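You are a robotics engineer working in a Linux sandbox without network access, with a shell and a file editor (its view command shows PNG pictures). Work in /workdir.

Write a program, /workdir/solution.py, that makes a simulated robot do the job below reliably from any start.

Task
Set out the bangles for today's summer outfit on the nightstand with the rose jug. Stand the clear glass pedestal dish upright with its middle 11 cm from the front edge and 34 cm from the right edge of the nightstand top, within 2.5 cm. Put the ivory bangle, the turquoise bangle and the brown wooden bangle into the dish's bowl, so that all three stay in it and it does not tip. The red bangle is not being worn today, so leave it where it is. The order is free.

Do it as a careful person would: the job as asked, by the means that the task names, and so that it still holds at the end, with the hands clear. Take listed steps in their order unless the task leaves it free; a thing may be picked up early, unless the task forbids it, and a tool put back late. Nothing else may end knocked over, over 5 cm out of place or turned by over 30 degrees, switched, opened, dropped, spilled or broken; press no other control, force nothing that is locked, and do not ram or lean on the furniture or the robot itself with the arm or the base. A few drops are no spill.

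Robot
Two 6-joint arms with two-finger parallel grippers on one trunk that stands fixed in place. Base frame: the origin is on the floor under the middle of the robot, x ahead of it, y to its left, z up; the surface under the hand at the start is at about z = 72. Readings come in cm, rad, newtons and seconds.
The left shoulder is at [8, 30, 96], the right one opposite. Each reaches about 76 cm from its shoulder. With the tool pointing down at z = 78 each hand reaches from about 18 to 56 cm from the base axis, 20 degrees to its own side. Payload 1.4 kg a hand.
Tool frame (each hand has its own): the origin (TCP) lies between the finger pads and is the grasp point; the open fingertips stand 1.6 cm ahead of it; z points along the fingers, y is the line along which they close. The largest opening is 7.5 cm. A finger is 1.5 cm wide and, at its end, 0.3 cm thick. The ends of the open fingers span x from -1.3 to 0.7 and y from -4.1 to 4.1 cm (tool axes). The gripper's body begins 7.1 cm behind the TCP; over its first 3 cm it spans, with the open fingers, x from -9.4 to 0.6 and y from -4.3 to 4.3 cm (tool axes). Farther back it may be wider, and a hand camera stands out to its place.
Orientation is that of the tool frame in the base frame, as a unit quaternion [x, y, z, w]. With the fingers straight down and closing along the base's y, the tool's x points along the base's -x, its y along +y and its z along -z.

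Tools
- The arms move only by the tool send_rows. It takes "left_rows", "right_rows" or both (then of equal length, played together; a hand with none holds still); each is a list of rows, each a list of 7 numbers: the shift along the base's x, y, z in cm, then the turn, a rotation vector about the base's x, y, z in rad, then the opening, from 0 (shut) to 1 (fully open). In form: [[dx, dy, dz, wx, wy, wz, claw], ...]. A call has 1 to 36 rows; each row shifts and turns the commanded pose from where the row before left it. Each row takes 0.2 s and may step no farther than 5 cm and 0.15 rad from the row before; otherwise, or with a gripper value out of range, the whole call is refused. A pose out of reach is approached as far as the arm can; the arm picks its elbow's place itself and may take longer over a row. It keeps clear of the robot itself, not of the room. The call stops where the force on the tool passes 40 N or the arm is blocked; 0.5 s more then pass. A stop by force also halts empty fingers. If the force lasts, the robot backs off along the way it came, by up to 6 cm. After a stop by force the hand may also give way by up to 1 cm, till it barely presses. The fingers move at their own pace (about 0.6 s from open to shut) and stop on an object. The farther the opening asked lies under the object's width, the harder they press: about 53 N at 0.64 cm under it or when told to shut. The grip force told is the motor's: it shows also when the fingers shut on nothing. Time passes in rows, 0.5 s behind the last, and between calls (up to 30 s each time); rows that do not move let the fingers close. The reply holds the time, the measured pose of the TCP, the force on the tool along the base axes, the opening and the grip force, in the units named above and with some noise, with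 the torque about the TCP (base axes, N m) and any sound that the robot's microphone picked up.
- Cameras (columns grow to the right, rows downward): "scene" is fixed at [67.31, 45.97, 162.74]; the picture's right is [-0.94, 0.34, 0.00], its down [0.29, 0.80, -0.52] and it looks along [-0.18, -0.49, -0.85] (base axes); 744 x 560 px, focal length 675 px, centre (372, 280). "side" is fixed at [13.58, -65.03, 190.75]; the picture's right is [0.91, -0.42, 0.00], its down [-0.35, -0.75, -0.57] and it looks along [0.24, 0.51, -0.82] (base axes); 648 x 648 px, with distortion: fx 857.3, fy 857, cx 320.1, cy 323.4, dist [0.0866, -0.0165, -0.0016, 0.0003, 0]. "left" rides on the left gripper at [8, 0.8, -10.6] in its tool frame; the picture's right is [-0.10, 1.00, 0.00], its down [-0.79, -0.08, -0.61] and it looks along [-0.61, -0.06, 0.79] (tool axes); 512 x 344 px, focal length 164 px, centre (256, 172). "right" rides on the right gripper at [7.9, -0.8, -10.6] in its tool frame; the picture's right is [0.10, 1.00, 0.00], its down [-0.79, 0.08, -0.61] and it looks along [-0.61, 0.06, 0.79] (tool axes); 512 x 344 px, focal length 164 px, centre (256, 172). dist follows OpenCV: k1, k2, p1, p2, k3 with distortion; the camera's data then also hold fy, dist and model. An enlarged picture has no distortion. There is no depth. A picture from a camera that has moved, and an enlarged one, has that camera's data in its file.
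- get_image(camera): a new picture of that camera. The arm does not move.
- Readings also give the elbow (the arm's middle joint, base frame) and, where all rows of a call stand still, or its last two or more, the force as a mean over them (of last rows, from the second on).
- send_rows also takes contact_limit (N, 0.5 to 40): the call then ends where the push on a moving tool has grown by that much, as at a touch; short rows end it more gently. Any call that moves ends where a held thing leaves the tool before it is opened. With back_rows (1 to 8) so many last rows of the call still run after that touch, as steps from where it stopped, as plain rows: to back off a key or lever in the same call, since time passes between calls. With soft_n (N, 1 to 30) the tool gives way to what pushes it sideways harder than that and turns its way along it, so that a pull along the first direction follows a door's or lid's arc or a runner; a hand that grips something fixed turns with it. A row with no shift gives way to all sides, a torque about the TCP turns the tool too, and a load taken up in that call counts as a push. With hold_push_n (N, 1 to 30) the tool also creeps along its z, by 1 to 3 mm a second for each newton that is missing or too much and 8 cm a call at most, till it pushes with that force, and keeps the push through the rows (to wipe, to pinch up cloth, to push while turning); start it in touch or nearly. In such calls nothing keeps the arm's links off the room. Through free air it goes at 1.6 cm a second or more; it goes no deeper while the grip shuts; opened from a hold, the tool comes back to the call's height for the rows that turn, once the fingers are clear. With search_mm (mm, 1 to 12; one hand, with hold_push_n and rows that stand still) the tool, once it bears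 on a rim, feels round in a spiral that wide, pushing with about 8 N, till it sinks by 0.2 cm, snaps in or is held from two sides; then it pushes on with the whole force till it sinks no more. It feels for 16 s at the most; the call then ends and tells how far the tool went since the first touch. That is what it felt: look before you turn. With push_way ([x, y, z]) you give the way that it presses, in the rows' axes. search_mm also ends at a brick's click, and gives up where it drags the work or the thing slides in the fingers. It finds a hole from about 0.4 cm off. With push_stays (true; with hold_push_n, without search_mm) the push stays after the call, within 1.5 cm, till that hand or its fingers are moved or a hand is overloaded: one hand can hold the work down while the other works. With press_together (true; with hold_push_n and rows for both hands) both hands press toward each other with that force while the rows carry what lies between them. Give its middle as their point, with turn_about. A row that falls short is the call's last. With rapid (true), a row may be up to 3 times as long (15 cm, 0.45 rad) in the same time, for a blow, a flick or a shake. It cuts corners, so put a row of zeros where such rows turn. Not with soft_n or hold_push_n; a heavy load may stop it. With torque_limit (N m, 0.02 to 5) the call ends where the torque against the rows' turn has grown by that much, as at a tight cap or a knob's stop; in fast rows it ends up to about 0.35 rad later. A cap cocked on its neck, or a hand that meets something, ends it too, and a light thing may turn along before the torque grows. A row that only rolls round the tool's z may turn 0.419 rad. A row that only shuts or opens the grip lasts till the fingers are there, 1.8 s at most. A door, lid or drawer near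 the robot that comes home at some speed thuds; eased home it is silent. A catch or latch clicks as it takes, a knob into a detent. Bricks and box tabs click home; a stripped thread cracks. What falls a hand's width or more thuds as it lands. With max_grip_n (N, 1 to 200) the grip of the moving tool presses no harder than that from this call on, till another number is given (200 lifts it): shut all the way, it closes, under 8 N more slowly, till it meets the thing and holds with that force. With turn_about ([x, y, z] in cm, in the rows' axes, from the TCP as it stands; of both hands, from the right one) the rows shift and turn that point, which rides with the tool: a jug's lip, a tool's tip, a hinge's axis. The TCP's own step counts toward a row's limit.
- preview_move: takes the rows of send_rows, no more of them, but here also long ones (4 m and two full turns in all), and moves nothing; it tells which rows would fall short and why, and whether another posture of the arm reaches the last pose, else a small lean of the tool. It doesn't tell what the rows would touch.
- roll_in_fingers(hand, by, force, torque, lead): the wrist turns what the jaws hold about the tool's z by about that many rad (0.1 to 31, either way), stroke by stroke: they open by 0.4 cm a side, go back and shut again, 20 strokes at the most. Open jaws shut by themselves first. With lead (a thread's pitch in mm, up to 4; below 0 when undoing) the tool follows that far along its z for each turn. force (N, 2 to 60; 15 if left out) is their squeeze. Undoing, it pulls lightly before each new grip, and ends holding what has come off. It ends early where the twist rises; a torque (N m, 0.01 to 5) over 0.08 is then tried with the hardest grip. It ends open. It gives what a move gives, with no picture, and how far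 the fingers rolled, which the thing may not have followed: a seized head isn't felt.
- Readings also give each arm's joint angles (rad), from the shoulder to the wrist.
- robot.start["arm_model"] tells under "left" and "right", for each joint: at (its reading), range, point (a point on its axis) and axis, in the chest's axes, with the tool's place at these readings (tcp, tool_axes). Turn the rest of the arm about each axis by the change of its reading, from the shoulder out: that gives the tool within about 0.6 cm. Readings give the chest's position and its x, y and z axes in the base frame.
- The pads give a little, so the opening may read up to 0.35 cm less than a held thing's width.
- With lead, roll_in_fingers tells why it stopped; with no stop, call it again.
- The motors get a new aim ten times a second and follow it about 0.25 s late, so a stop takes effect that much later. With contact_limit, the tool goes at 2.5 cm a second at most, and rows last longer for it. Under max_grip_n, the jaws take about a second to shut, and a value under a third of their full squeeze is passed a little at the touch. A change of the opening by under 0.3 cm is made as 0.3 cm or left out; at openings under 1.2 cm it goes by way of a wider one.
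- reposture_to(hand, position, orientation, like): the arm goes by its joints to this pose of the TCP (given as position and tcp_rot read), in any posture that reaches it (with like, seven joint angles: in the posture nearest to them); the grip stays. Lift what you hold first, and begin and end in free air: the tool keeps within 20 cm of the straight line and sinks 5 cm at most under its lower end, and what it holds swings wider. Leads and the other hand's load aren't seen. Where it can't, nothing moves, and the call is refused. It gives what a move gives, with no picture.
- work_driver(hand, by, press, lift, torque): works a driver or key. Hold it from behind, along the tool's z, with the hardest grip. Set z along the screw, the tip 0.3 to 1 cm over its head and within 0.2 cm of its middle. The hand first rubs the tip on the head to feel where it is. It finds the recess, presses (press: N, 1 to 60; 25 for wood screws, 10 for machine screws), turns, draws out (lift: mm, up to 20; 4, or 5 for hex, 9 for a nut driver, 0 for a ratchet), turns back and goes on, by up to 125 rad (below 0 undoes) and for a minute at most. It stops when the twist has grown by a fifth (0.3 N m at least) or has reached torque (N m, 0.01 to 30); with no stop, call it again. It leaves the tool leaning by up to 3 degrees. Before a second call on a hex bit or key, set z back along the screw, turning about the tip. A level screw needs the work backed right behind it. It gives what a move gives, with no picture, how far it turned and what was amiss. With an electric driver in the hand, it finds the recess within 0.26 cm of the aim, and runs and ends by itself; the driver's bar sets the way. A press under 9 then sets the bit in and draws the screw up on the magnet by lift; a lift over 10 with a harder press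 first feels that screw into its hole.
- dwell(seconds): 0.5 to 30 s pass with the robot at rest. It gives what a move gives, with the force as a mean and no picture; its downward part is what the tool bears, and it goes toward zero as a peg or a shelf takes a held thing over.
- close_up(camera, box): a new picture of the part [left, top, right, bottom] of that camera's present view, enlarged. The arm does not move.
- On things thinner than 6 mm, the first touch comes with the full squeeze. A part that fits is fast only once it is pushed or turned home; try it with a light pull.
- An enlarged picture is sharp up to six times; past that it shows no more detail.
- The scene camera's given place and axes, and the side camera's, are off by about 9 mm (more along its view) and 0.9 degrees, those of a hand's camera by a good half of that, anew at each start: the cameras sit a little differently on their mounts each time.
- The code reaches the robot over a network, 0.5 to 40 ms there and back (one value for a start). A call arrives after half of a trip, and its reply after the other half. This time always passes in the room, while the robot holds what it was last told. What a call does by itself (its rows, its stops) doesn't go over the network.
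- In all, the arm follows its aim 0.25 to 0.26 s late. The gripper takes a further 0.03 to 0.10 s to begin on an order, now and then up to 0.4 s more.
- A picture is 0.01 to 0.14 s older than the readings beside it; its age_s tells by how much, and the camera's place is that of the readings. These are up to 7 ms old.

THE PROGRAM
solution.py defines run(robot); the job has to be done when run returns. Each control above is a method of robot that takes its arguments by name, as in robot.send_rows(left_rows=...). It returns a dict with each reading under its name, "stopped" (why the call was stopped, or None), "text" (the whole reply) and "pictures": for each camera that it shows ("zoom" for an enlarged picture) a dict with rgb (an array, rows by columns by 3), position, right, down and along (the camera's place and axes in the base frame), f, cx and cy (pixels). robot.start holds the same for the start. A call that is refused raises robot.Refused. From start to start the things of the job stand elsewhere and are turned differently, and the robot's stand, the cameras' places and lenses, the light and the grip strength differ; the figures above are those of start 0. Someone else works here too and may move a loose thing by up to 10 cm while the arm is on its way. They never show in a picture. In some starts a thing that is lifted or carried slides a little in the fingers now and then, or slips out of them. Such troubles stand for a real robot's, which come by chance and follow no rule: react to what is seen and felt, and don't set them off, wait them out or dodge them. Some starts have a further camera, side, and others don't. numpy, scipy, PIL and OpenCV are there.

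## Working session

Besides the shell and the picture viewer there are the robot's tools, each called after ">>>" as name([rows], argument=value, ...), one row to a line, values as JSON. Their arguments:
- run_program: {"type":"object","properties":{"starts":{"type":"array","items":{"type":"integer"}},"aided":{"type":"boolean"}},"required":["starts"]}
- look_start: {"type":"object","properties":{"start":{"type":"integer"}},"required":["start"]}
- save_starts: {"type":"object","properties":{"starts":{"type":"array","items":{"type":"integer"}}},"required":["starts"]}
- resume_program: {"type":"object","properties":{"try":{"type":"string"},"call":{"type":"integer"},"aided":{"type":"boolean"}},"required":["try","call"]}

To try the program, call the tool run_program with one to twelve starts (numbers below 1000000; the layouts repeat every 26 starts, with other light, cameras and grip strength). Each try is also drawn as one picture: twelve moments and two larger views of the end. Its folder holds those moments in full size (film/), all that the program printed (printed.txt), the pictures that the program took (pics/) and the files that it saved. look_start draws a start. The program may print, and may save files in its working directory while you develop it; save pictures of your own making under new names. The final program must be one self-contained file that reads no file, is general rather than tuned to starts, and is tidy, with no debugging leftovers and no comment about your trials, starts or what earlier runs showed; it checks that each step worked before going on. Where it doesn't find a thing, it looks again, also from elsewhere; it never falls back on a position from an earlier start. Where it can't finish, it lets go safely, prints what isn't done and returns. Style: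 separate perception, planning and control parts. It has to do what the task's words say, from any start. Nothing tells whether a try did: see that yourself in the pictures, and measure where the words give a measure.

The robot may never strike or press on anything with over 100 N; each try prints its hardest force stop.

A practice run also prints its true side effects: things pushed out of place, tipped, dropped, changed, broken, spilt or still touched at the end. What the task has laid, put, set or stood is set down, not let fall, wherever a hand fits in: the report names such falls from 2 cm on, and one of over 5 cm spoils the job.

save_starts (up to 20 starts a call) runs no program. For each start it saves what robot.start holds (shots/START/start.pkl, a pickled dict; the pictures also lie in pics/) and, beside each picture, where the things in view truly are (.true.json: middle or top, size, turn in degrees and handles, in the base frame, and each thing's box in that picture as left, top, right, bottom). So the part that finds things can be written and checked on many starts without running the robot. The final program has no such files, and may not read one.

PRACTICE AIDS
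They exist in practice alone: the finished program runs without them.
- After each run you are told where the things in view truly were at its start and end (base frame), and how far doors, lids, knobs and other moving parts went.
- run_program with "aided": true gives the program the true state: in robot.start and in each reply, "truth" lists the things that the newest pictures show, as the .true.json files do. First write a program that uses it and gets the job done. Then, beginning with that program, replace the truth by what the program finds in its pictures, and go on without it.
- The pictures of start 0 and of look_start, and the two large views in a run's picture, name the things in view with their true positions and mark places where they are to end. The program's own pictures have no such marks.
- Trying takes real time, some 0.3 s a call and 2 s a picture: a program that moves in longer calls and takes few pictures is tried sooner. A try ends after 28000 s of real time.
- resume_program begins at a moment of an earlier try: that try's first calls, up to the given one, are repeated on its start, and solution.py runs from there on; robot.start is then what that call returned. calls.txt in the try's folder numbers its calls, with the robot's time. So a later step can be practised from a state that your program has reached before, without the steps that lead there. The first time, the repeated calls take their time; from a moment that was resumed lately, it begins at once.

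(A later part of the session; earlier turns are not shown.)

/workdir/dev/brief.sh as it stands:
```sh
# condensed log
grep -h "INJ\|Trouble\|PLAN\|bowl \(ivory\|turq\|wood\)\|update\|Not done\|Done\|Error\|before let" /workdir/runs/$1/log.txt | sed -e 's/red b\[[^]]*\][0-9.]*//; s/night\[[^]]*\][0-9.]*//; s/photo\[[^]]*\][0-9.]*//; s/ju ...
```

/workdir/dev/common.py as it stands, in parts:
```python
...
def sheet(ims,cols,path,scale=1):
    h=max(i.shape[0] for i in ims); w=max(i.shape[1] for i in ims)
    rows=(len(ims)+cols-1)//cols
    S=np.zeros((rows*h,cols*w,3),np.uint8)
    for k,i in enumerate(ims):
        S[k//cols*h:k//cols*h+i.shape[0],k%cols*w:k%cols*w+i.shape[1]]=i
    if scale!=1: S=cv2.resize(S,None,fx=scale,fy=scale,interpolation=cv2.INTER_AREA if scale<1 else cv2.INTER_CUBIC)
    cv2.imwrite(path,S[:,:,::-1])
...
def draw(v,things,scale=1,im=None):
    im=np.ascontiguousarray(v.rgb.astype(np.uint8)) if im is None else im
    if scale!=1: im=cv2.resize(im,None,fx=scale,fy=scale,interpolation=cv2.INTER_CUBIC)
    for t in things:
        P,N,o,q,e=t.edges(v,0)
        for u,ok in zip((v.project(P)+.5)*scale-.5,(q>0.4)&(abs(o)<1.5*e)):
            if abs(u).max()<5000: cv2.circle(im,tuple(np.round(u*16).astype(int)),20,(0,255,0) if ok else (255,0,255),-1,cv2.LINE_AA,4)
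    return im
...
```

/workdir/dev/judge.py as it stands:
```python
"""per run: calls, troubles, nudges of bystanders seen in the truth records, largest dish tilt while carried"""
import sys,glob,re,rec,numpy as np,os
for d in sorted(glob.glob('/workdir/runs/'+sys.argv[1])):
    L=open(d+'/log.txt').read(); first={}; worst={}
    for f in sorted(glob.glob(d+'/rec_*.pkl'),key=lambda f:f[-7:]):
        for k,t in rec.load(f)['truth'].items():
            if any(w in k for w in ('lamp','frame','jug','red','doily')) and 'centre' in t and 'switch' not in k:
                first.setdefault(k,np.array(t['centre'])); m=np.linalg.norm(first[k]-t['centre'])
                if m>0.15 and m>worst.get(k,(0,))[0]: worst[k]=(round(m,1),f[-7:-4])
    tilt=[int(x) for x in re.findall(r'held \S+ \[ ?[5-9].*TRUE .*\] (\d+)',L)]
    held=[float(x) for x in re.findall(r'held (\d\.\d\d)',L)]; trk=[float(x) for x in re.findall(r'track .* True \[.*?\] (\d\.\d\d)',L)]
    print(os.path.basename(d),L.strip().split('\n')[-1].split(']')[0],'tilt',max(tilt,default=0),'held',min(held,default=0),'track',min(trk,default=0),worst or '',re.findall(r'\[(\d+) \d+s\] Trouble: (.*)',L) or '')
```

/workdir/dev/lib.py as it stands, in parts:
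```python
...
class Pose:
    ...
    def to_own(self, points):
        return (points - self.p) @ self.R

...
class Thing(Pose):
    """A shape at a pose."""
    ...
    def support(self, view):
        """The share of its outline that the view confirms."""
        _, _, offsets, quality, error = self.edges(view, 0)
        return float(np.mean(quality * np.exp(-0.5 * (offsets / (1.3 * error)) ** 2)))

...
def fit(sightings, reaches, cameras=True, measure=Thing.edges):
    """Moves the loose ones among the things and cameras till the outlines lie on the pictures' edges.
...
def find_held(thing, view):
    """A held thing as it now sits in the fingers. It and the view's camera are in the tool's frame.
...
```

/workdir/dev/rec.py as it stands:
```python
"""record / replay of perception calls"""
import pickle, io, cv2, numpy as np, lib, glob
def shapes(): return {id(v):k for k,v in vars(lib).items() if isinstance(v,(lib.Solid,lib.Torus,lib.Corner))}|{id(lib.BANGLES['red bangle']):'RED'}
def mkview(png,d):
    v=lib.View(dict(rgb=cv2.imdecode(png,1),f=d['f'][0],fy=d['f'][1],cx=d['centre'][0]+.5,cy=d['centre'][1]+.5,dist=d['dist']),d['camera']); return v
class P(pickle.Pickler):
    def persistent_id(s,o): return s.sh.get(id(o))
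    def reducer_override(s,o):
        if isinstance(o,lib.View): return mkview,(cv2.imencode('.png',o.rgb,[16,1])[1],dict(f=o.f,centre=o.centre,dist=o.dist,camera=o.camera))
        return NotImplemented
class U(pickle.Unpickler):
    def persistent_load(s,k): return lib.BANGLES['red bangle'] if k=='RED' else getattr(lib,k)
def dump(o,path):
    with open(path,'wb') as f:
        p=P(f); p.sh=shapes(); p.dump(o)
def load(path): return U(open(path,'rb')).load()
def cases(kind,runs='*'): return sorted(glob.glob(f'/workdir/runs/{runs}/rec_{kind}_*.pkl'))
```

>>> run_program(starts=[142,114,46,120,20,125], aided=true)

```text
start 142: the program ran to its end; ended at 270 s after 285 calls; force stops 0; side effects: none; picture: runs/028_start142/film.png
truly, at the start (base frame, cm): glass pedestal dish middle [68.0, -1.5, 78.4], turned -90.0 degrees; right nightstand top top [45.0, 4.5, 72.0], turned -90.0 degrees; ivory bangle middle [39.0, -10.4, 72.5], turned 166.0 degrees; glass compote top [68.0, -1.5, 80.9], turned -90.0 degrees; turquoise bangle middle [46.0, 14.0, 72.5], turned 149.0 degrees; wooden bangle middle [46.2, 26.7, 72.5], turned -42.0 degrees; red bangle middle [42.0, -23.0, 72.6], turned -90.0 degrees; dried petal ball middle [64.5, -20.5, 84.8], turned -90.0 degrees; lace doily middle [60.5, -20.5, 72.0], its own corners [[55.0, -10.2, 72.1], [50.2, -26.0, 72.1], [70.8, -26.0, 72.1], [70.9, -15.0, 72.1]], 100% lying open; rose jug middle [65.1, -22.1, 79.0], turned -70.0 degrees; right bedside lamp middle [62.8, 25.9, 89.4], turned -90.0 degrees; white octagonal photo frame middle [61.6, 8.4, 81.5], turned -93.0 degrees; right lamp switch middle [69.2, 21.4, 77.1], turned to 12.0 degrees (shut -12.0, open 12.0); right felt-lined drawer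 middle [53.3, 4.5, 64.1], slid to 0.0 (shut 0.0, open 27.0)
truly, at the end (base frame, cm): glass pedestal dish middle [47.4, 2.1, 78.4], turned -68.0 degrees; right nightstand top top [45.0, 4.5, 72.0], turned -90.0 degrees; ivory bangle middle [47.5, 2.0, 83.1], turned 174.0 degrees; glass compote top [47.4, 2.1, 80.9], turned -68.0 degrees; turquoise bangle middle [47.1, 2.5, 84.0], turned 136.0 degrees; wooden bangle middle [47.1, 2.3, 85.0], turned -77.0 degrees; red bangle middle [42.0, -23.0, 72.6], turned -90.0 degrees; dried petal ball middle [64.5, -20.5, 84.8], turned -90.0 degrees; right bedside lamp middle [62.8, 25.9, 89.4], turned -90.0 degrees; white octagonal photo frame middle [61.6, 8.4, 81.5], turned -93.0 degrees; rose jug middle [65.1, -22.1, 79.0], turned -70.0 degrees; lace doily middle [60.5, -20.5, 72.0], its own corners [[55.0, -10.2, 72.1], [50.2, -26.0, 72.1], [70.8, -26.0, 72.1], [70.9, -15.0, 72.1]], 100% lying open; right lamp switch middle [69.2, 21.4, 77.1], turned to 12.0 degrees (shut -12.0, open 12.0)
truly, parts that move: right lamp switch turns from -12 (shut) to 12 (open) degrees: 12 at the start, 12 to 12 on the way, 12 at the end; right felt-lined drawer slides from 0 (shut) to 270 (open) mm: 0 at the start, 0 to 0 on the way, 0 at the end; right pull-out tray slides from 0 (shut) to 260 (open) mm: 0 at the start, 0 to 0 on the way, 0 at the end; upper right bedside drawer slides from 0 (shut) to 300 (open) mm: 0 at the start, 0 to 0 on the way, 0 at the end
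Done.

start 114: the program ran to its end; ended at 332 s after 355 calls; force stops 0; side effects: none; picture: runs/028_start114/film.png
truly, at the start (base frame, cm): glass pedestal dish middle [68.0, -1.5, 78.4], turned -90.0 degrees; right nightstand top top [45.0, 4.5, 72.0], turned -90.0 degrees; ivory bangle middle [40.7, -11.4, 72.5], turned -179.0 degrees; glass compote top [68.0, -1.5, 80.9], turned -90.0 degrees; turquoise bangle middle [39.8, 13.1, 72.5], turned -17.0 degrees; wooden bangle middle [45.2, 31.3, 72.5], turned -132.0 degrees; red bangle middle [42.0, -23.0, 72.6], turned -90.0 degrees; dried petal ball middle [64.5, -20.5, 84.8], turned -90.0 degrees; lace doily middle [60.5, -20.5, 72.0], its own corners [[55.0, -10.2, 72.1], [50.2, -26.0, 72.1], [70.8, -26.0, 72.1], [70.9, -15.0, 72.1]], 100% lying open; rose jug middle [65.1, -22.1, 79.0], turned -70.0 degrees; right bedside lamp middle [62.8, 25.9, 89.4], turned -90.0 degrees; white octagonal photo frame middle [61.6, 8.4, 81.5], turned -93.0 degrees; right lamp switch middle [69.2, 21.4, 77.1], turned to 12.0 degrees (shut -12.0, open 12.0); right felt-lined drawer middle [53.3, 4.5, 64.1], slid to 0.0 (shut 0.0, open 27.0)
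truly, at the end (base frame, cm): glass pedestal dish middle [47.4, 2.1, 78.4], turned -48.0 degrees; right nightstand top top [45.0, 4.5, 72.0], turned -90.0 degrees; ivory bangle middle [47.0, 2.0, 83.1], turned 164.0 degrees; glass compote top [47.4, 2.1, 80.9], turned -48.0 degrees; turquoise bangle middle [47.5, 2.2, 83.9], turned -15.0 degrees; wooden bangle middle [47.9, 2.5, 84.9], turned -167.0 degrees; red bangle middle [42.0, -23.0, 72.6], turned -90.0 degrees; dried petal ball middle [64.5, -20.5, 84.8], turned -90.0 degrees; right bedside lamp middle [62.8, 25.9, 89.4], turned -90.0 degrees; white octagonal photo frame middle [61.6, 8.4, 81.5], turned -93.0 degrees; rose jug middle [65.1, -22.1, 79.0], turned -70.0 degrees; lace doily middle [60.5, -20.5, 72.0], its own corners [[55.0, -10.2, 72.1], [50.2, -26.0, 72.1], [70.8, -26.0, 72.1], [70.9, -15.0, 72.1]], 100% lying open; right lamp switch middle [69.2, 21.4, 77.1], turned to 12.0 degrees (shut -12.0, open 12.0); right felt-lined drawer middle [53.3, 4.5, 64.1], slid to 0.0 (shut 0.0, open 27.0)
truly, parts that move: right lamp switch turns from -12 (shut) to 12 (open) degrees: 12 at the start, 12 to 12 on the way, 12 at the end; right felt-lined drawer slides from 0 (shut) to 270 (open) mm: 0 at the start, 0 to 0 on the way, 0 at the end; right pull-out tray slides from 0 (shut) to 260 (open) mm: 0 at the start, 0 to 0 on the way, 0 at the end; upper right bedside drawer slides from 0 (shut) to 300 (open) mm: 0 at the start, 0 to 0 on the way, 0 at the end
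Trouble: the dish slides in the fingers
Done.

start 46: the program ran to its end; ended at 279 s after 286 calls; force stops 0; side effects: none; picture: runs/028_start46/film.png
truly, at the start (base frame, cm): glass pedestal dish middle [73.0, -11.5, 78.4], turned -90.0 degrees; right nightstand top top [50.0, -5.5, 72.0], turned -90.0 degrees; ivory bangle middle [44.1, -21.5, 72.5], turned 84.0 degrees; glass compote top [73.0, -11.5, 80.9], turned -90.0 degrees; turquoise bangle middle [45.8, 7.7, 72.5], turned -103.0 degrees; wooden bangle middle [47.4, 24.2, 72.5], turned -2.0 degrees; red bangle middle [47.0, -33.0, 72.6], turned -90.0 degrees; dried petal ball middle [69.5, -30.5, 84.8], turned -90.0 degrees; lace doily middle [65.5, -30.5, 72.0], its own corners [[60.0, -20.2, 72.1], [55.2, -36.0, 72.1], [75.8, -36.0, 72.1], [75.9, -25.0, 72.1]], 100% lying open; rose jug middle [70.1, -32.1, 79.0], turned -70.0 degrees; right bedside lamp middle [67.8, 15.9, 89.4], turned -90.0 degrees; white octagonal photo frame middle [66.6, -1.6, 81.5], turned -93.0 degrees; right felt-lined drawer middle [58.3, -5.5, 64.1], slid to 0.0 (shut 0.0, open 27.0); right lamp switch middle [74.2, 11.4, 77.1], turned to 12.0 degrees (shut -12.0, open 12.0)
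truly, at the end (base frame, cm): glass pedestal dish middle [52.6, -8.1, 78.4], turned -77.0 degrees; right nightstand top top [50.0, -5.5, 72.0], turned -90.0 degrees; ivory bangle middle [52.7, -8.1, 83.1], turned 78.0 degrees; glass compote top [52.6, -8.1, 80.9], turned -77.0 degrees; turquoise bangle middle [52.6, -8.1, 84.1], turned -127.0 degrees; wooden bangle middle [52.6, -7.8, 85.1], turned -29.0 degrees; red bangle middle [47.0, -33.0, 72.6], turned -90.0 degrees; dried petal ball middle [69.5, -30.5, 84.8], turned -90.0 degrees; right bedside lamp middle [67.8, 15.9, 89.4], turned -90.0 degrees; white octagonal photo frame middle [66.6, -1.6, 81.5], turned -93.0 degrees; rose jug middle [70.1, -32.1, 79.0], turned -70.0 degrees; lace doily middle [65.5, -30.5, 72.0], its own corners [[60.0, -20.2, 72.1], [55.2, -36.0, 72.1], [75.8, -36.0, 72.1], [75.9, -25.0, 72.1]], 100% lying open
truly, parts that move: right felt-lined drawer slides from 0 (shut) to 270 (open) mm: 0 at the start, 0 to 0 on the way, 0 at the end; right lamp switch turns from -12 (shut) to 12 (open) degrees: 12 at the start, 12 to 12 on the way, 12 at the end; right pull-out tray slides from 0 (shut) to 260 (open) mm: 0 at the start, 0 to 0 on the way, 0 at the end; upper right bedside drawer slides from 0 (shut) to 300 (open) mm: 0 at the start, 0 to 0 on the way, 0 at the end
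Done.

start 120: the program ran to its end; ended at 265 s after 271 calls; force stops 0; side effects: none; picture: runs/028_start120/film.png
truly, at the start (base frame, cm): glass pedestal dish middle [63.0, -1.5, 78.4], turned -90.0 degrees; right nightstand top top [40.0, 4.5, 72.0], turned -90.0 degrees; ivory bangle middle [35.8, -12.3, 72.5], turned 87.0 degrees; glass compote top [63.0, -1.5, 80.9], turned -90.0 degrees; turquoise bangle middle [36.5, 12.2, 72.5], turned -177.0 degrees; wooden bangle middle [37.3, 24.0, 72.5], turned -58.0 degrees; red bangle middle [37.0, -23.0, 72.6], turned -90.0 degrees; dried petal ball middle [59.5, -20.5, 84.8], turned -90.0 degrees; rose jug middle [60.1, -22.1, 79.0], turned -70.0 degrees; lace doily middle [55.5, -20.5, 72.0], its own corners [[50.0, -10.2, 72.1], [45.2, -26.0, 72.1], [65.8, -26.0, 72.1], [65.9, -15.0, 72.1]], 100% lying open; right bedside lamp middle [57.8, 25.9, 89.4], turned -90.0 degrees; white octagonal photo frame middle [56.6, 8.4, 81.5], turned -93.0 degrees; right lamp switch middle [64.2, 21.4, 77.1], turned to 12.0 degrees (shut -12.0, open 12.0); right felt-lined drawer middle [48.3, 4.5, 64.1], slid to 0.0 (shut 0.0, open 27.0)
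truly, at the end (base frame, cm): glass pedestal dish middle [42.4, 2.1, 78.4], turned -67.0 degrees; right nightstand top top [40.0, 4.5, 72.0], turned -90.0 degrees; ivory bangle middle [42.5, 2.0, 83.1], turned 75.0 degrees; glass compote top [42.4, 2.1, 80.9], turned -67.0 degrees; turquoise bangle middle [41.9, 1.8, 84.0], turned 171.0 degrees; wooden bangle middle [42.3, 2.0, 85.1], turned -81.0 degrees; red bangle middle [37.0, -23.0, 72.6], turned -90.0 degrees; dried petal ball middle [59.5, -20.5, 84.8], turned -90.0 degrees; right bedside lamp middle [57.8, 25.9, 89.4], turned -90.0 degrees; white octagonal photo frame middle [56.6, 8.4, 81.5], turned -93.0 degrees; rose jug middle [60.1, -22.1, 79.0], turned -70.0 degrees; lace doily middle [55.5, -20.5, 72.0], its own corners [[50.0, -10.2, 72.1], [45.2, -26.0, 72.1], [65.8, -26.0, 72.1], [65.9, -15.0, 72.1]], 100% lying open; right lamp switch middle [64.2, 21.4, 77.1], turned to 12.0 degrees (shut -12.0, open 12.0); right felt-lined drawer middle [48.3, 4.5, 64.1], slid to 0.0 (shut 0.0, open 27.0)
truly, parts that move: right lamp switch turns from -12 (shut) to 12 (open) degrees: 12 at the start, 12 to 12 on the way, 12 at the end; right felt-lined drawer slides from 0 (shut) to 270 (open) mm: 0 at the start, 0 to 0 on the way, 0 at the end; upper right bedside drawer slides from 0 (shut) to 300 (open) mm: 0 at the start, 0 to 0 on the way, 0 at the end; right pull-out tray slides from 0 (shut) to 260 (open) mm: 0 at the start, 0 to 0 on the way, 0 at the end
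Done.

start 20: the program ran to its end; ended at 346 s after 358 calls; force stops 0; side effects: none; picture: runs/028_start20/film.png
truly, at the start (base frame, cm): glass pedestal dish middle [73.0, -11.5, 78.4], turned -90.0 degrees; right nightstand top top [50.0, -5.5, 72.0], turned -90.0 degrees; ivory bangle middle [44.1, -21.5, 72.5], turned 84.0 degrees; glass compote top [73.0, -11.5, 80.9], turned -90.0 degrees; turquoise bangle middle [45.8, 7.7, 72.5], turned -103.0 degrees; wooden bangle middle [47.4, 24.2, 72.5], turned -2.0 degrees; red bangle middle [47.0, -33.0, 72.6], turned -90.0 degrees; dried petal ball middle [69.5, -30.5, 84.8], turned -90.0 degrees; lace doily middle [65.5, -30.5, 72.0], its own corners [[60.0, -20.2, 72.1], [55.2, -36.0, 72.1], [75.8, -36.0, 72.1], [75.9, -25.0, 72.1]], 100% lying open; rose jug middle [70.1, -32.1, 79.0], turned -70.0 degrees; right bedside lamp middle [67.8, 15.9, 89.4], turned -90.0 degrees; white octagonal photo frame middle [66.6, -1.6, 81.5], turned -93.0 degrees; right felt-lined drawer middle [58.3, -5.5, 64.1], slid to 0.0 (shut 0.0, open 27.0); right lamp switch middle [74.2, 11.4, 77.1], turned to 12.0 degrees (shut -12.0, open 12.0)
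truly, at the end (base frame, cm): glass pedestal dish middle [52.4, -8.0, 78.4], turned -73.0 degrees; right nightstand top top [50.0, -5.5, 72.0], turned -90.0 degrees; ivory bangle middle [52.4, -8.2, 83.1], turned 74.0 degrees; glass compote top [52.4, -8.0, 80.9], turned -73.0 degrees; turquoise bangle middle [52.1, -8.2, 84.1], turned -120.0 degrees; wooden bangle middle [52.0, -7.2, 85.0], turned -29.0 degrees; red bangle middle [47.0, -33.0, 72.6], turned -90.0 degrees; dried petal ball middle [69.5, -30.5, 84.8], turned -90.0 degrees; right bedside lamp middle [67.8, 15.9, 89.4], turned -90.0 degrees; white octagonal photo frame middle [66.6, -1.6, 81.5], turned -93.0 degrees; rose jug middle [70.1, -32.1, 79.0], turned -70.0 degrees; lace doily middle [65.5, -30.5, 72.0], its own corners [[60.0, -20.2, 72.1], [55.2, -36.0, 72.1], [75.8, -36.0, 72.1], [75.9, -25.0, 72.1]], 100% lying open
truly, parts that move: right felt-lined drawer slides from 0 (shut) to 270 (open) mm: 0 at the start, 0 to 0 on the way, 0 at the end; right lamp switch turns from -12 (shut) to 12 (open) degrees: 12 at the start, 12 to 12 on the way, 12 at the end; right pull-out tray slides from 0 (shut) to 260 (open) mm: 0 at the start, 0 to 0 on the way, 0 at the end; upper right bedside drawer slides from 0 (shut) to 300 (open) mm: 0 at the start, 0 to 0 on the way, 0 at the end
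Trouble: the dish slides in the fingers
Done.

start 125: the program ran to its end; ended at 270 s after 277 calls; force stops 0; side effects: none; picture: runs/028_start125/film.png
truly, at the start (base frame, cm): glass pedestal dish middle [68.0, -11.5, 78.4], turned -90.0 degrees; right nightstand top top [45.0, -5.5, 72.0], turned -90.0 degrees; ivory bangle middle [42.1, -20.1, 72.5], turned -166.0 degrees; glass compote top [68.0, -11.5, 80.9], turned -90.0 degrees; turquoise bangle middle [40.8, 4.0, 72.5], turned 146.0 degrees; wooden bangle middle [43.9, 17.9, 72.5], turned 135.0 degrees; red bangle middle [42.0, -33.0, 72.6], turned -90.0 degrees; dried petal ball middle [64.5, -30.5, 84.8], turned -90.0 degrees; lace doily middle [60.5, -30.5, 72.0], its own corners [[55.0, -20.2, 72.1], [50.2, -36.0, 72.1], [70.8, -36.0, 72.1], [70.9, -25.0, 72.1]], 100% lying open; rose jug middle [65.1, -32.1, 79.0], turned -70.0 degrees; right bedside lamp middle [62.8, 15.9, 89.4], turned -90.0 degrees; white octagonal photo frame middle [61.6, -1.6, 81.5], turned -93.0 degrees; right felt-lined drawer middle [53.3, -5.5, 64.1], slid to 0.0 (shut 0.0, open 27.0)
truly, at the end (base frame, cm): glass pedestal dish middle [47.6, -8.3, 78.4], turned -62.0 degrees; right nightstand top top [45.0, -5.5, 72.0], turned -90.0 degrees; ivory bangle middle [47.4, -8.3, 83.1], turned -154.0 degrees; glass compote top [47.6, -8.3, 80.9], turned -62.0 degrees; turquoise bangle middle [47.9, -8.4, 84.0], turned 126.0 degrees; wooden bangle middle [47.4, -8.0, 85.1], turned 116.0 degrees; red bangle middle [42.0, -33.0, 72.6], turned -90.0 degrees; dried petal ball middle [64.5, -30.5, 84.8], turned -90.0 degrees; right bedside lamp middle [62.8, 15.9, 89.4], turned -90.0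 degrees; rose jug middle [65.1, -32.1, 79.0], turned -70.0 degrees; white octagonal photo frame middle [61.6, -1.6, 81.5], turned -93.0 degrees; lace doily middle [60.5, -30.5, 72.0], its own corners [[55.0, -20.2, 72.1], [50.2, -36.0, 72.1], [70.8, -36.0, 72.1], [70.9, -25.0, 72.1]], 100% lying open; right felt-lined drawer middle [53.3, -5.5, 64.1], slid to 0.0 (shut 0.0, open 27.0)
truly, parts that move: right felt-lined drawer slides from 0 (shut) to 270 (open) mm: 0 at the start, 0 to 0 on the way, 0 at the end; right pull-out tray slides from 0 (shut) to 260 (open) mm: 0 at the start, 0 to 0 on the way, 0 at the end; upper right bedside drawer slides from 0 (shut) to 300 (open) mm: 0 at the start, 0 to 0 on the way, 0 at the end
Done.
```

```bash
cd /workdir/dev; python judge.py '028_*'; sh brief.sh 028_start114; echo; sh brief.sh 028_start20; grep -h "held\|Trouble\|lower\|let go" ../runs/028_start114/log.txt | head -30 | cut -c1-190
```

```text
028_start114 [355 332s tilt 3 held 0.48 track 0.41  [('66', 'the dish slides in the fingers')]
028_start120 [271 265s tilt 2 held 0.52 track 0.53  
028_start125 [277 270s tilt 3 held 0.52 track 0.5  
028_start142 [285 270s tilt 3 held 0.47 track 0.51  
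028_start20 [358 346s tilt 3 held 0.46 track 0.54  [('72', 'the dish slides in the fingers')]
028_start46 [286 278s tilt 2 held 0.36 track 0.45  
[25 21s] update 9 views; woode[45.1 30.9]0.79 ivory[ 40.9 -11.7]0.90 turqu[39.8 12.7]0.86 dish[68.1 -1.6]0.55 bowl [] missing [] dish_err 21.23
[25 21s] PLAN dish dish right 0.8 0.85 1.0 6.1
[66 75s] Trouble: the dish slides in the fingers
[78 86s] before let go [66.95 -3.77 71.84] tilt 1.4 TRUE [66.2, -3.4, 78.5] 1
[91 99s] update 4 views; woode[45.1 30.9]0.79 ivory[ 40.9 -11.7]0.89 turqu[39.8 12.7]0.85 dish[66.4 -3.5]0.53 bowl [] missing [] dish_err 19.92
[91 99s] PLAN dish dish right 0.6 0.85 1.0 5.7
[166 156s] before let go [47.41 1.67 72.19] tilt 0.9 TRUE [47.2, 2.0, 78.5] 2
[179 169s] update 4 views; woode[45.1 30.9]0.79 ivory[ 40.9 -11.7]0.88 turqu[39.8 12.7]0.85 dish[47.5 1.8]0.65 bowl [] missing [] dish_err 0.70
[179 169s] PLAN ivory ivory right 0.42 0.4 1.0 11.9 [47.53 1.78 84.39]
[217 205s] before let go [47.73 1.6 84.33] tilt 0.4 TRUE [46.4, 1.7, 85.1] 3
[223 210s] bowl ivory True (([-0.39, -0.08, 11.11]), 14) TRUE [47.0, 2.0, 83.1] 15
[233 220s] update 4 views; woode[45.1 30.9]0.81 turqu[39.8 12.8]0.86 dish[47.5 1.8]0.65 bowl ['ivory'] missing [] dish_err 0.73
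[233 220s] PLAN turquoise turquoise left 0.42 0.0 1.0 10.3 [47.53 1.83 84.94]
[284 263s] before let go [47.48 1.83 84.81] tilt 0.3 TRUE [47.3, 2.3, 84.9] 2
[291 269s] bowl turquoise True (([-0.16, 0.41, 12.17]), 16) TRUE [47.5, 2.3, 84.0] 14
[301 280s] update 4 views; woode[45.1 30.9]0.79 dish[47.5 1.8]0.69 bowl ['ivory', 'turquoise'] missing [] dish_err 0.73
[301 280s] PLAN wooden wooden left 0.42 0.0 1.0 10.2 [47.53 1.83 86.03]
[339 317s] before let go [47.55 1.88 86.08] tilt 0.2 TRUE [47.3, 2.4, 86.2] 1
[344 321s] bowl wooden True (([ 0.27, 0.61, 13.17]), 16) TRUE [47.9, 2.5, 84.9] 15
[355 332s] update 4 views; dish[47.5 1.8]0.70 bowl ['ivory', 'turquoise', 'wooden'] missing [] dish_err 0.74
[355 332s] Done.

[25 22s] update 9 views; ivory[ 44. -21.8]0.91 turqu[45.6 7.4]0.87 woode[47.1 23.8]0.81 dish[ 72.8 -11.7]0.66 bowl [] missing [] dish_err 21.21
[25 22s] PLAN dish dish right 0.8 0.85 1.0 4.4
[72 78s] Trouble: the dish slides in the fingers
[79 85s] before let go [ 64.71 -17.92 71.88] tilt 0.3 TRUE [64.5, -17.4, 78.5] 0
[92 98s] update 4 views; ivory[ 44. -21.8]0.90 turqu[45.6 7.4]0.84 woode[47.2 23.8]0.81 dish[ 64.4 -17.6]0.60 bowl [] missing [] dish_err 15.40
[92 98s] PLAN dish dish right 1.0 0.6 -1.0 0.8
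[160 151s] before let go [52.22 -8.35 72.15] tilt 1.2 TRUE [52.2, -8.1, 78.5] 2
[173 164s] update 4 views; ivory[ 44. -21.7]0.91 turqu[45.6 7.4]0.85 woode[47.2 23.8]0.79 dish[52.2 -8.3]0.73 bowl [] missing [] dish_err 0.60
[173 164s] PLAN ivory ivory right 0.42 0.4 1.0 12.2 [52.24 -8.26 84.38]
[215 205s] before let go [52.55 -8.6 84.48] tilt 0.1 TRUE [52.5, -8.2, 84.5] 1
[220 209s] bowl ivory True (([ 0.2, -0.1, 11. ]), 5) TRUE [52.5, -8.1, 83.1] 4
[231 220s] update 4 views; turqu[45.6 7.4]0.83 woode[47.2 23.8]0.79 dish[52.2 -8.3]0.70 bowl ['ivory'] missing [] dish_err 0.59
[231 220s] PLAN turquoise turquoise right 0.42 0.0 1.0 13.0 [52.24 -8.28 84.53]
[284 272s] before let go [52.31 -8.65 84.55] tilt 0.4 TRUE [52.2, -8.2, 84.6] 2
[289 276s] bowl turquoise True (([-0.05, -0.16, 11.8 ]), 4) TRUE [52.2, -8.2, 84.1] 4
[300 287s] update 4 views; woode[47.2 23.8]0.79 dish[52.2 -8.3]0.73 bowl ['ivory', 'turquoise'] missing [] dish_err 0.60
[300 287s] PLAN wooden wooden left 0.66 0.0 1.0 13.5 [52.24 -8.26 85.32]
[341 328s] before let go [52.25 -8.3 85.48] tilt 0.1 TRUE [52.1, -7.6, 85.6] 1
[347 333s] bowl wooden True (([-0.27, 0.56, 12.82]), 7) TRUE [52.0, -7.2, 85.0] 7
[358 346s] update 4 views; dish[52.2 -8.3]0.70 bowl ['ivory', 'turquoise', 'wooden'] missing [] dish_err 0.60
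[358 346s] Done.
[60 71s] held 0.56 [ 9.1  -2.27  9.11] d [ 0.07  0.12 -0.12] lean 2.8 TRUE [67.6, -1.4, 79.9] 3
[63 72s] held 0.57 [ 9.12 -2.27  9.07] d [ 0.02  0.01 -0.05] lean 0.1 TRUE [67.3, -1.6, 80.2] 1
[66 75s] held 0.52 [10.69 -2.59  9.53] d [ 1.57 -0.32  0.47] lean 2.9 TRUE [66.2, -3.5, 78.7] 3
[66 75s] Trouble: the dish slides in the fingers
[78 86s] lower -0.24 tool [64.64 -9.06 85.2 ] err [ 0.33 -0.21  0.1 ] [-0.8 -1.7 -0.8] gap 0.34 off [ 0.12  0.1  -0.24] TRUE [66.2, -3.4, 78.5] 1
[78 86s] before let go [66.95 -3.77 71.84] tilt 1.4 TRUE [66.2, -3.4, 78.5] 1
[80 88s] let go tool [65.04 -8.88 85.76] err [ 0.33 -0.21  0.1 ] [-0.8 -1.7 -0.8] gap 3.64 TRUE [66.3, -3.4, 78.4] 0 TRUE [66.3, -3.4, 78.4] 0
[119 126s] held 0.56 [ 8.95 -2.24  9.19] d [ 0.19  0.44 -0.06] lean 3.6 TRUE [66.0, -2.8, 79.9] 3
[123 129s] held 0.59 [ 8.95 -2.25  9.2 ] d [-0.01 -0.01  0.  ] lean 0.1 TRUE [66.0, -4.5, 80.0] 1
[126 131s] held 0.60 [ 8.95 -2.26  9.2 ] d [-0.   -0.01  0.  ] lean 0.0 TRUE [64.5, -5.5, 80.0] 0
[129 133s] held 0.51 [ 8.93 -2.27  9.2 ] d [-0.02 -0.01 -0.  ] lean 0.1 TRUE [61.8, -6.6, 80.2] 0
[132 134s] held 0.54 [ 8.93 -2.27  9.19] d [-0.    0.   -0.01] lean 0.1 TRUE [60.4, -6.9, 80.0] 1
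[135 137s] held 0.51 [ 8.93 -2.27  9.18] d [-0.01 -0.   -0.01] lean 0.1 TRUE [57.7, -7.7, 80.2] 1
[138 138s] held 0.49 [ 8.91 -2.28  9.2 ] d [-0.01 -0.01  0.01] lean 0.2 TRUE [56.8, -7.8, 79.9] 0
[141 140s] held 0.50 [ 8.94 -2.26  9.2 ] d [0.02 0.02 0.01] lean 0.1 TRUE [55.9, -8.2, 80.0] 0
[144 142s] held 0.60 [ 8.92 -2.28  9.19] d [-0.02 -0.01 -0.02] lean 0.3 TRUE [53.3, -6.7, 79.9] 0
[147 143s] held 0.59 [ 8.92 -2.26  9.17] d [ 0.    0.02 -0.02] lean 0.1 TRUE [52.0, -5.3, 79.9] 1
[150 145s] held 0.56 [ 8.92 -2.26  9.16] d [-0.    0.   -0.01] lean 0.1 TRUE [50.7, -4.1, 80.0] 1
[153 147s] held 0.57 [ 8.92 -2.26  9.15] d [ 0.    0.   -0.01] lean 0.1 TRUE [49.1, -3.0, 79.7] 1
[156 149s] held 0.58 [ 8.92 -2.26  9.16] d [-0.01 -0.    0.01] lean 0.1 TRUE [48.1, -0.3, 80.0] 1
[159 151s] held 0.56 [ 8.92 -2.26  9.16] d [ 0.01  0.   -0.  ] lean 0.2 TRUE [47.0, 1.6, 79.7] 1
[166 156s] lower 0.13 tool [45.48 -2.83 84.22] err [ 0.13 -0.42  0.39] [-0.2 -1.3 -0. ] gap 0.42 off [0.25 0.24 0.13] TRUE [47.2, 2.0, 78.5] 2
[166 156s] before let go [47.41  1.67 72.19] tilt 0.9 TRUE [47.2, 2.0, 78.5] 2
[168 158s] let go tool [45.8  -2.59 84.61] err [ 0.13 -0.42  0.39] [-0.2 -1.3 -0. ] gap 3.62 TRUE [47.4, 2.0, 78.4] 0 TRUE [47.4, 2.0, 78.4] 0
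[199 190s] lower 0.05 tool [ 37.86 -10.    73.76] err [ 0.21 -0.14  0.26] [-1.3 -1.3  0.2] gap 3.6 off [-0.11 -0.06  0.05] TRUE [40.7, -11.4, 72.5] 0
[204 195s] held 0.68 [ 0.02 -3.34  1.21] d [-0.05 -0.01 -0.01] lean 0.4 TRUE [40.8, -11.4, 74.9] 0
[208 198s] held 0.64 [-0.36 -3.82  2.38] d [-0.39 -0.48  1.18] lean 1.8 TRUE [42.0, -7.4, 87.3] 3
[212 201s] held 0.49 [-0.36 -3.8   2.37] d [ 0.    0.02 -0.01] lean 0.2 TRUE [46.3, 1.9, 88.5] 3
[216 203s] held 0.48 [-0.37 -3.81  2.36] d [-0.01 -0.01 -0.01] lean 0.8 TRUE [46.4, 1.9, 86.6] 3
[217 205s] before let go [47.73  1.6  84.33] tilt 0.4 TRUE [46.4, 1.7, 85.1] 3
```

View /workdir/runs/028_start114/film.png

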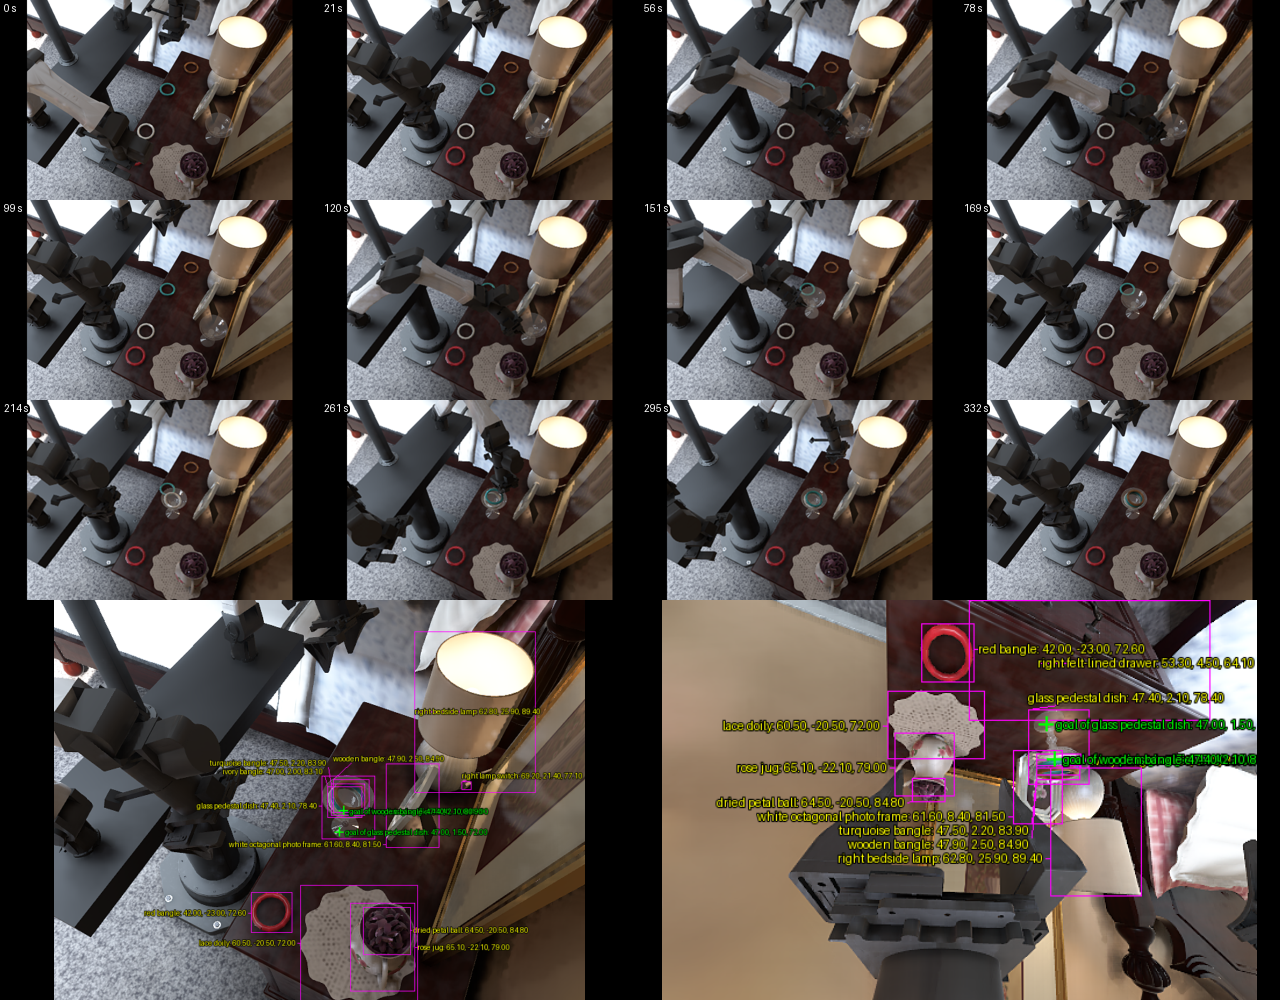

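```bash
cd /workdir/dev; cat > h13.py <<'E'
import rec, lib, numpy as np, sys, cv2
from lib import *
from common import draw, sheet
np.set_printoptions(precision=2,suppress=True,linewidth=200)
ims=[]
for n in sys.argv[2:]:
    r=rec.load(f'/workdir/runs/{sys.argv[1]}/rec_held_{n}.pkl'); t,v=r['args']
    same = Thing(t.shape, t.p, t.R, [0.1] * 3 + [0.03] * 3); fit([(same, v)], (0.3, 0.2, 0.2))
    new=find_held(t,v); T=r['truth'][r['name']]
    print(n,'gap',r['gap'],'same',same.p,round(same.support(v),2),'new',new.p,round(new.support(v),2),'true in tool',r['tool'].to_own(np.array(T['centre'])),T['tilt'])
    for th in ([],[same],[new]): ims.append(cv2.resize(draw(v,th),(512,400)))
sheet(ims,3,'/workdir/dev/v.jpg')
E
python h13.py 028_start114 204 208 212
```

```text
204 gap 1.0 same [ 0.02 -3.34  1.21] 0.68 new [ 0.02 -3.34  1.21] 0.68 true in tool [ 0.05 -3.03  1.43] 0
208 gap 1.0 same [ 0.01 -3.32  1.18] 0.47 new [-0.36 -3.82  2.38] 0.64 true in tool [ 0.18 -3.01  1.34] 3
212 gap 1.0 same [-0.36 -3.8   2.37] 0.49 new [-0.36 -3.8   2.37] 0.49 true in tool [ 0.17 -3.    1.27] 3
```

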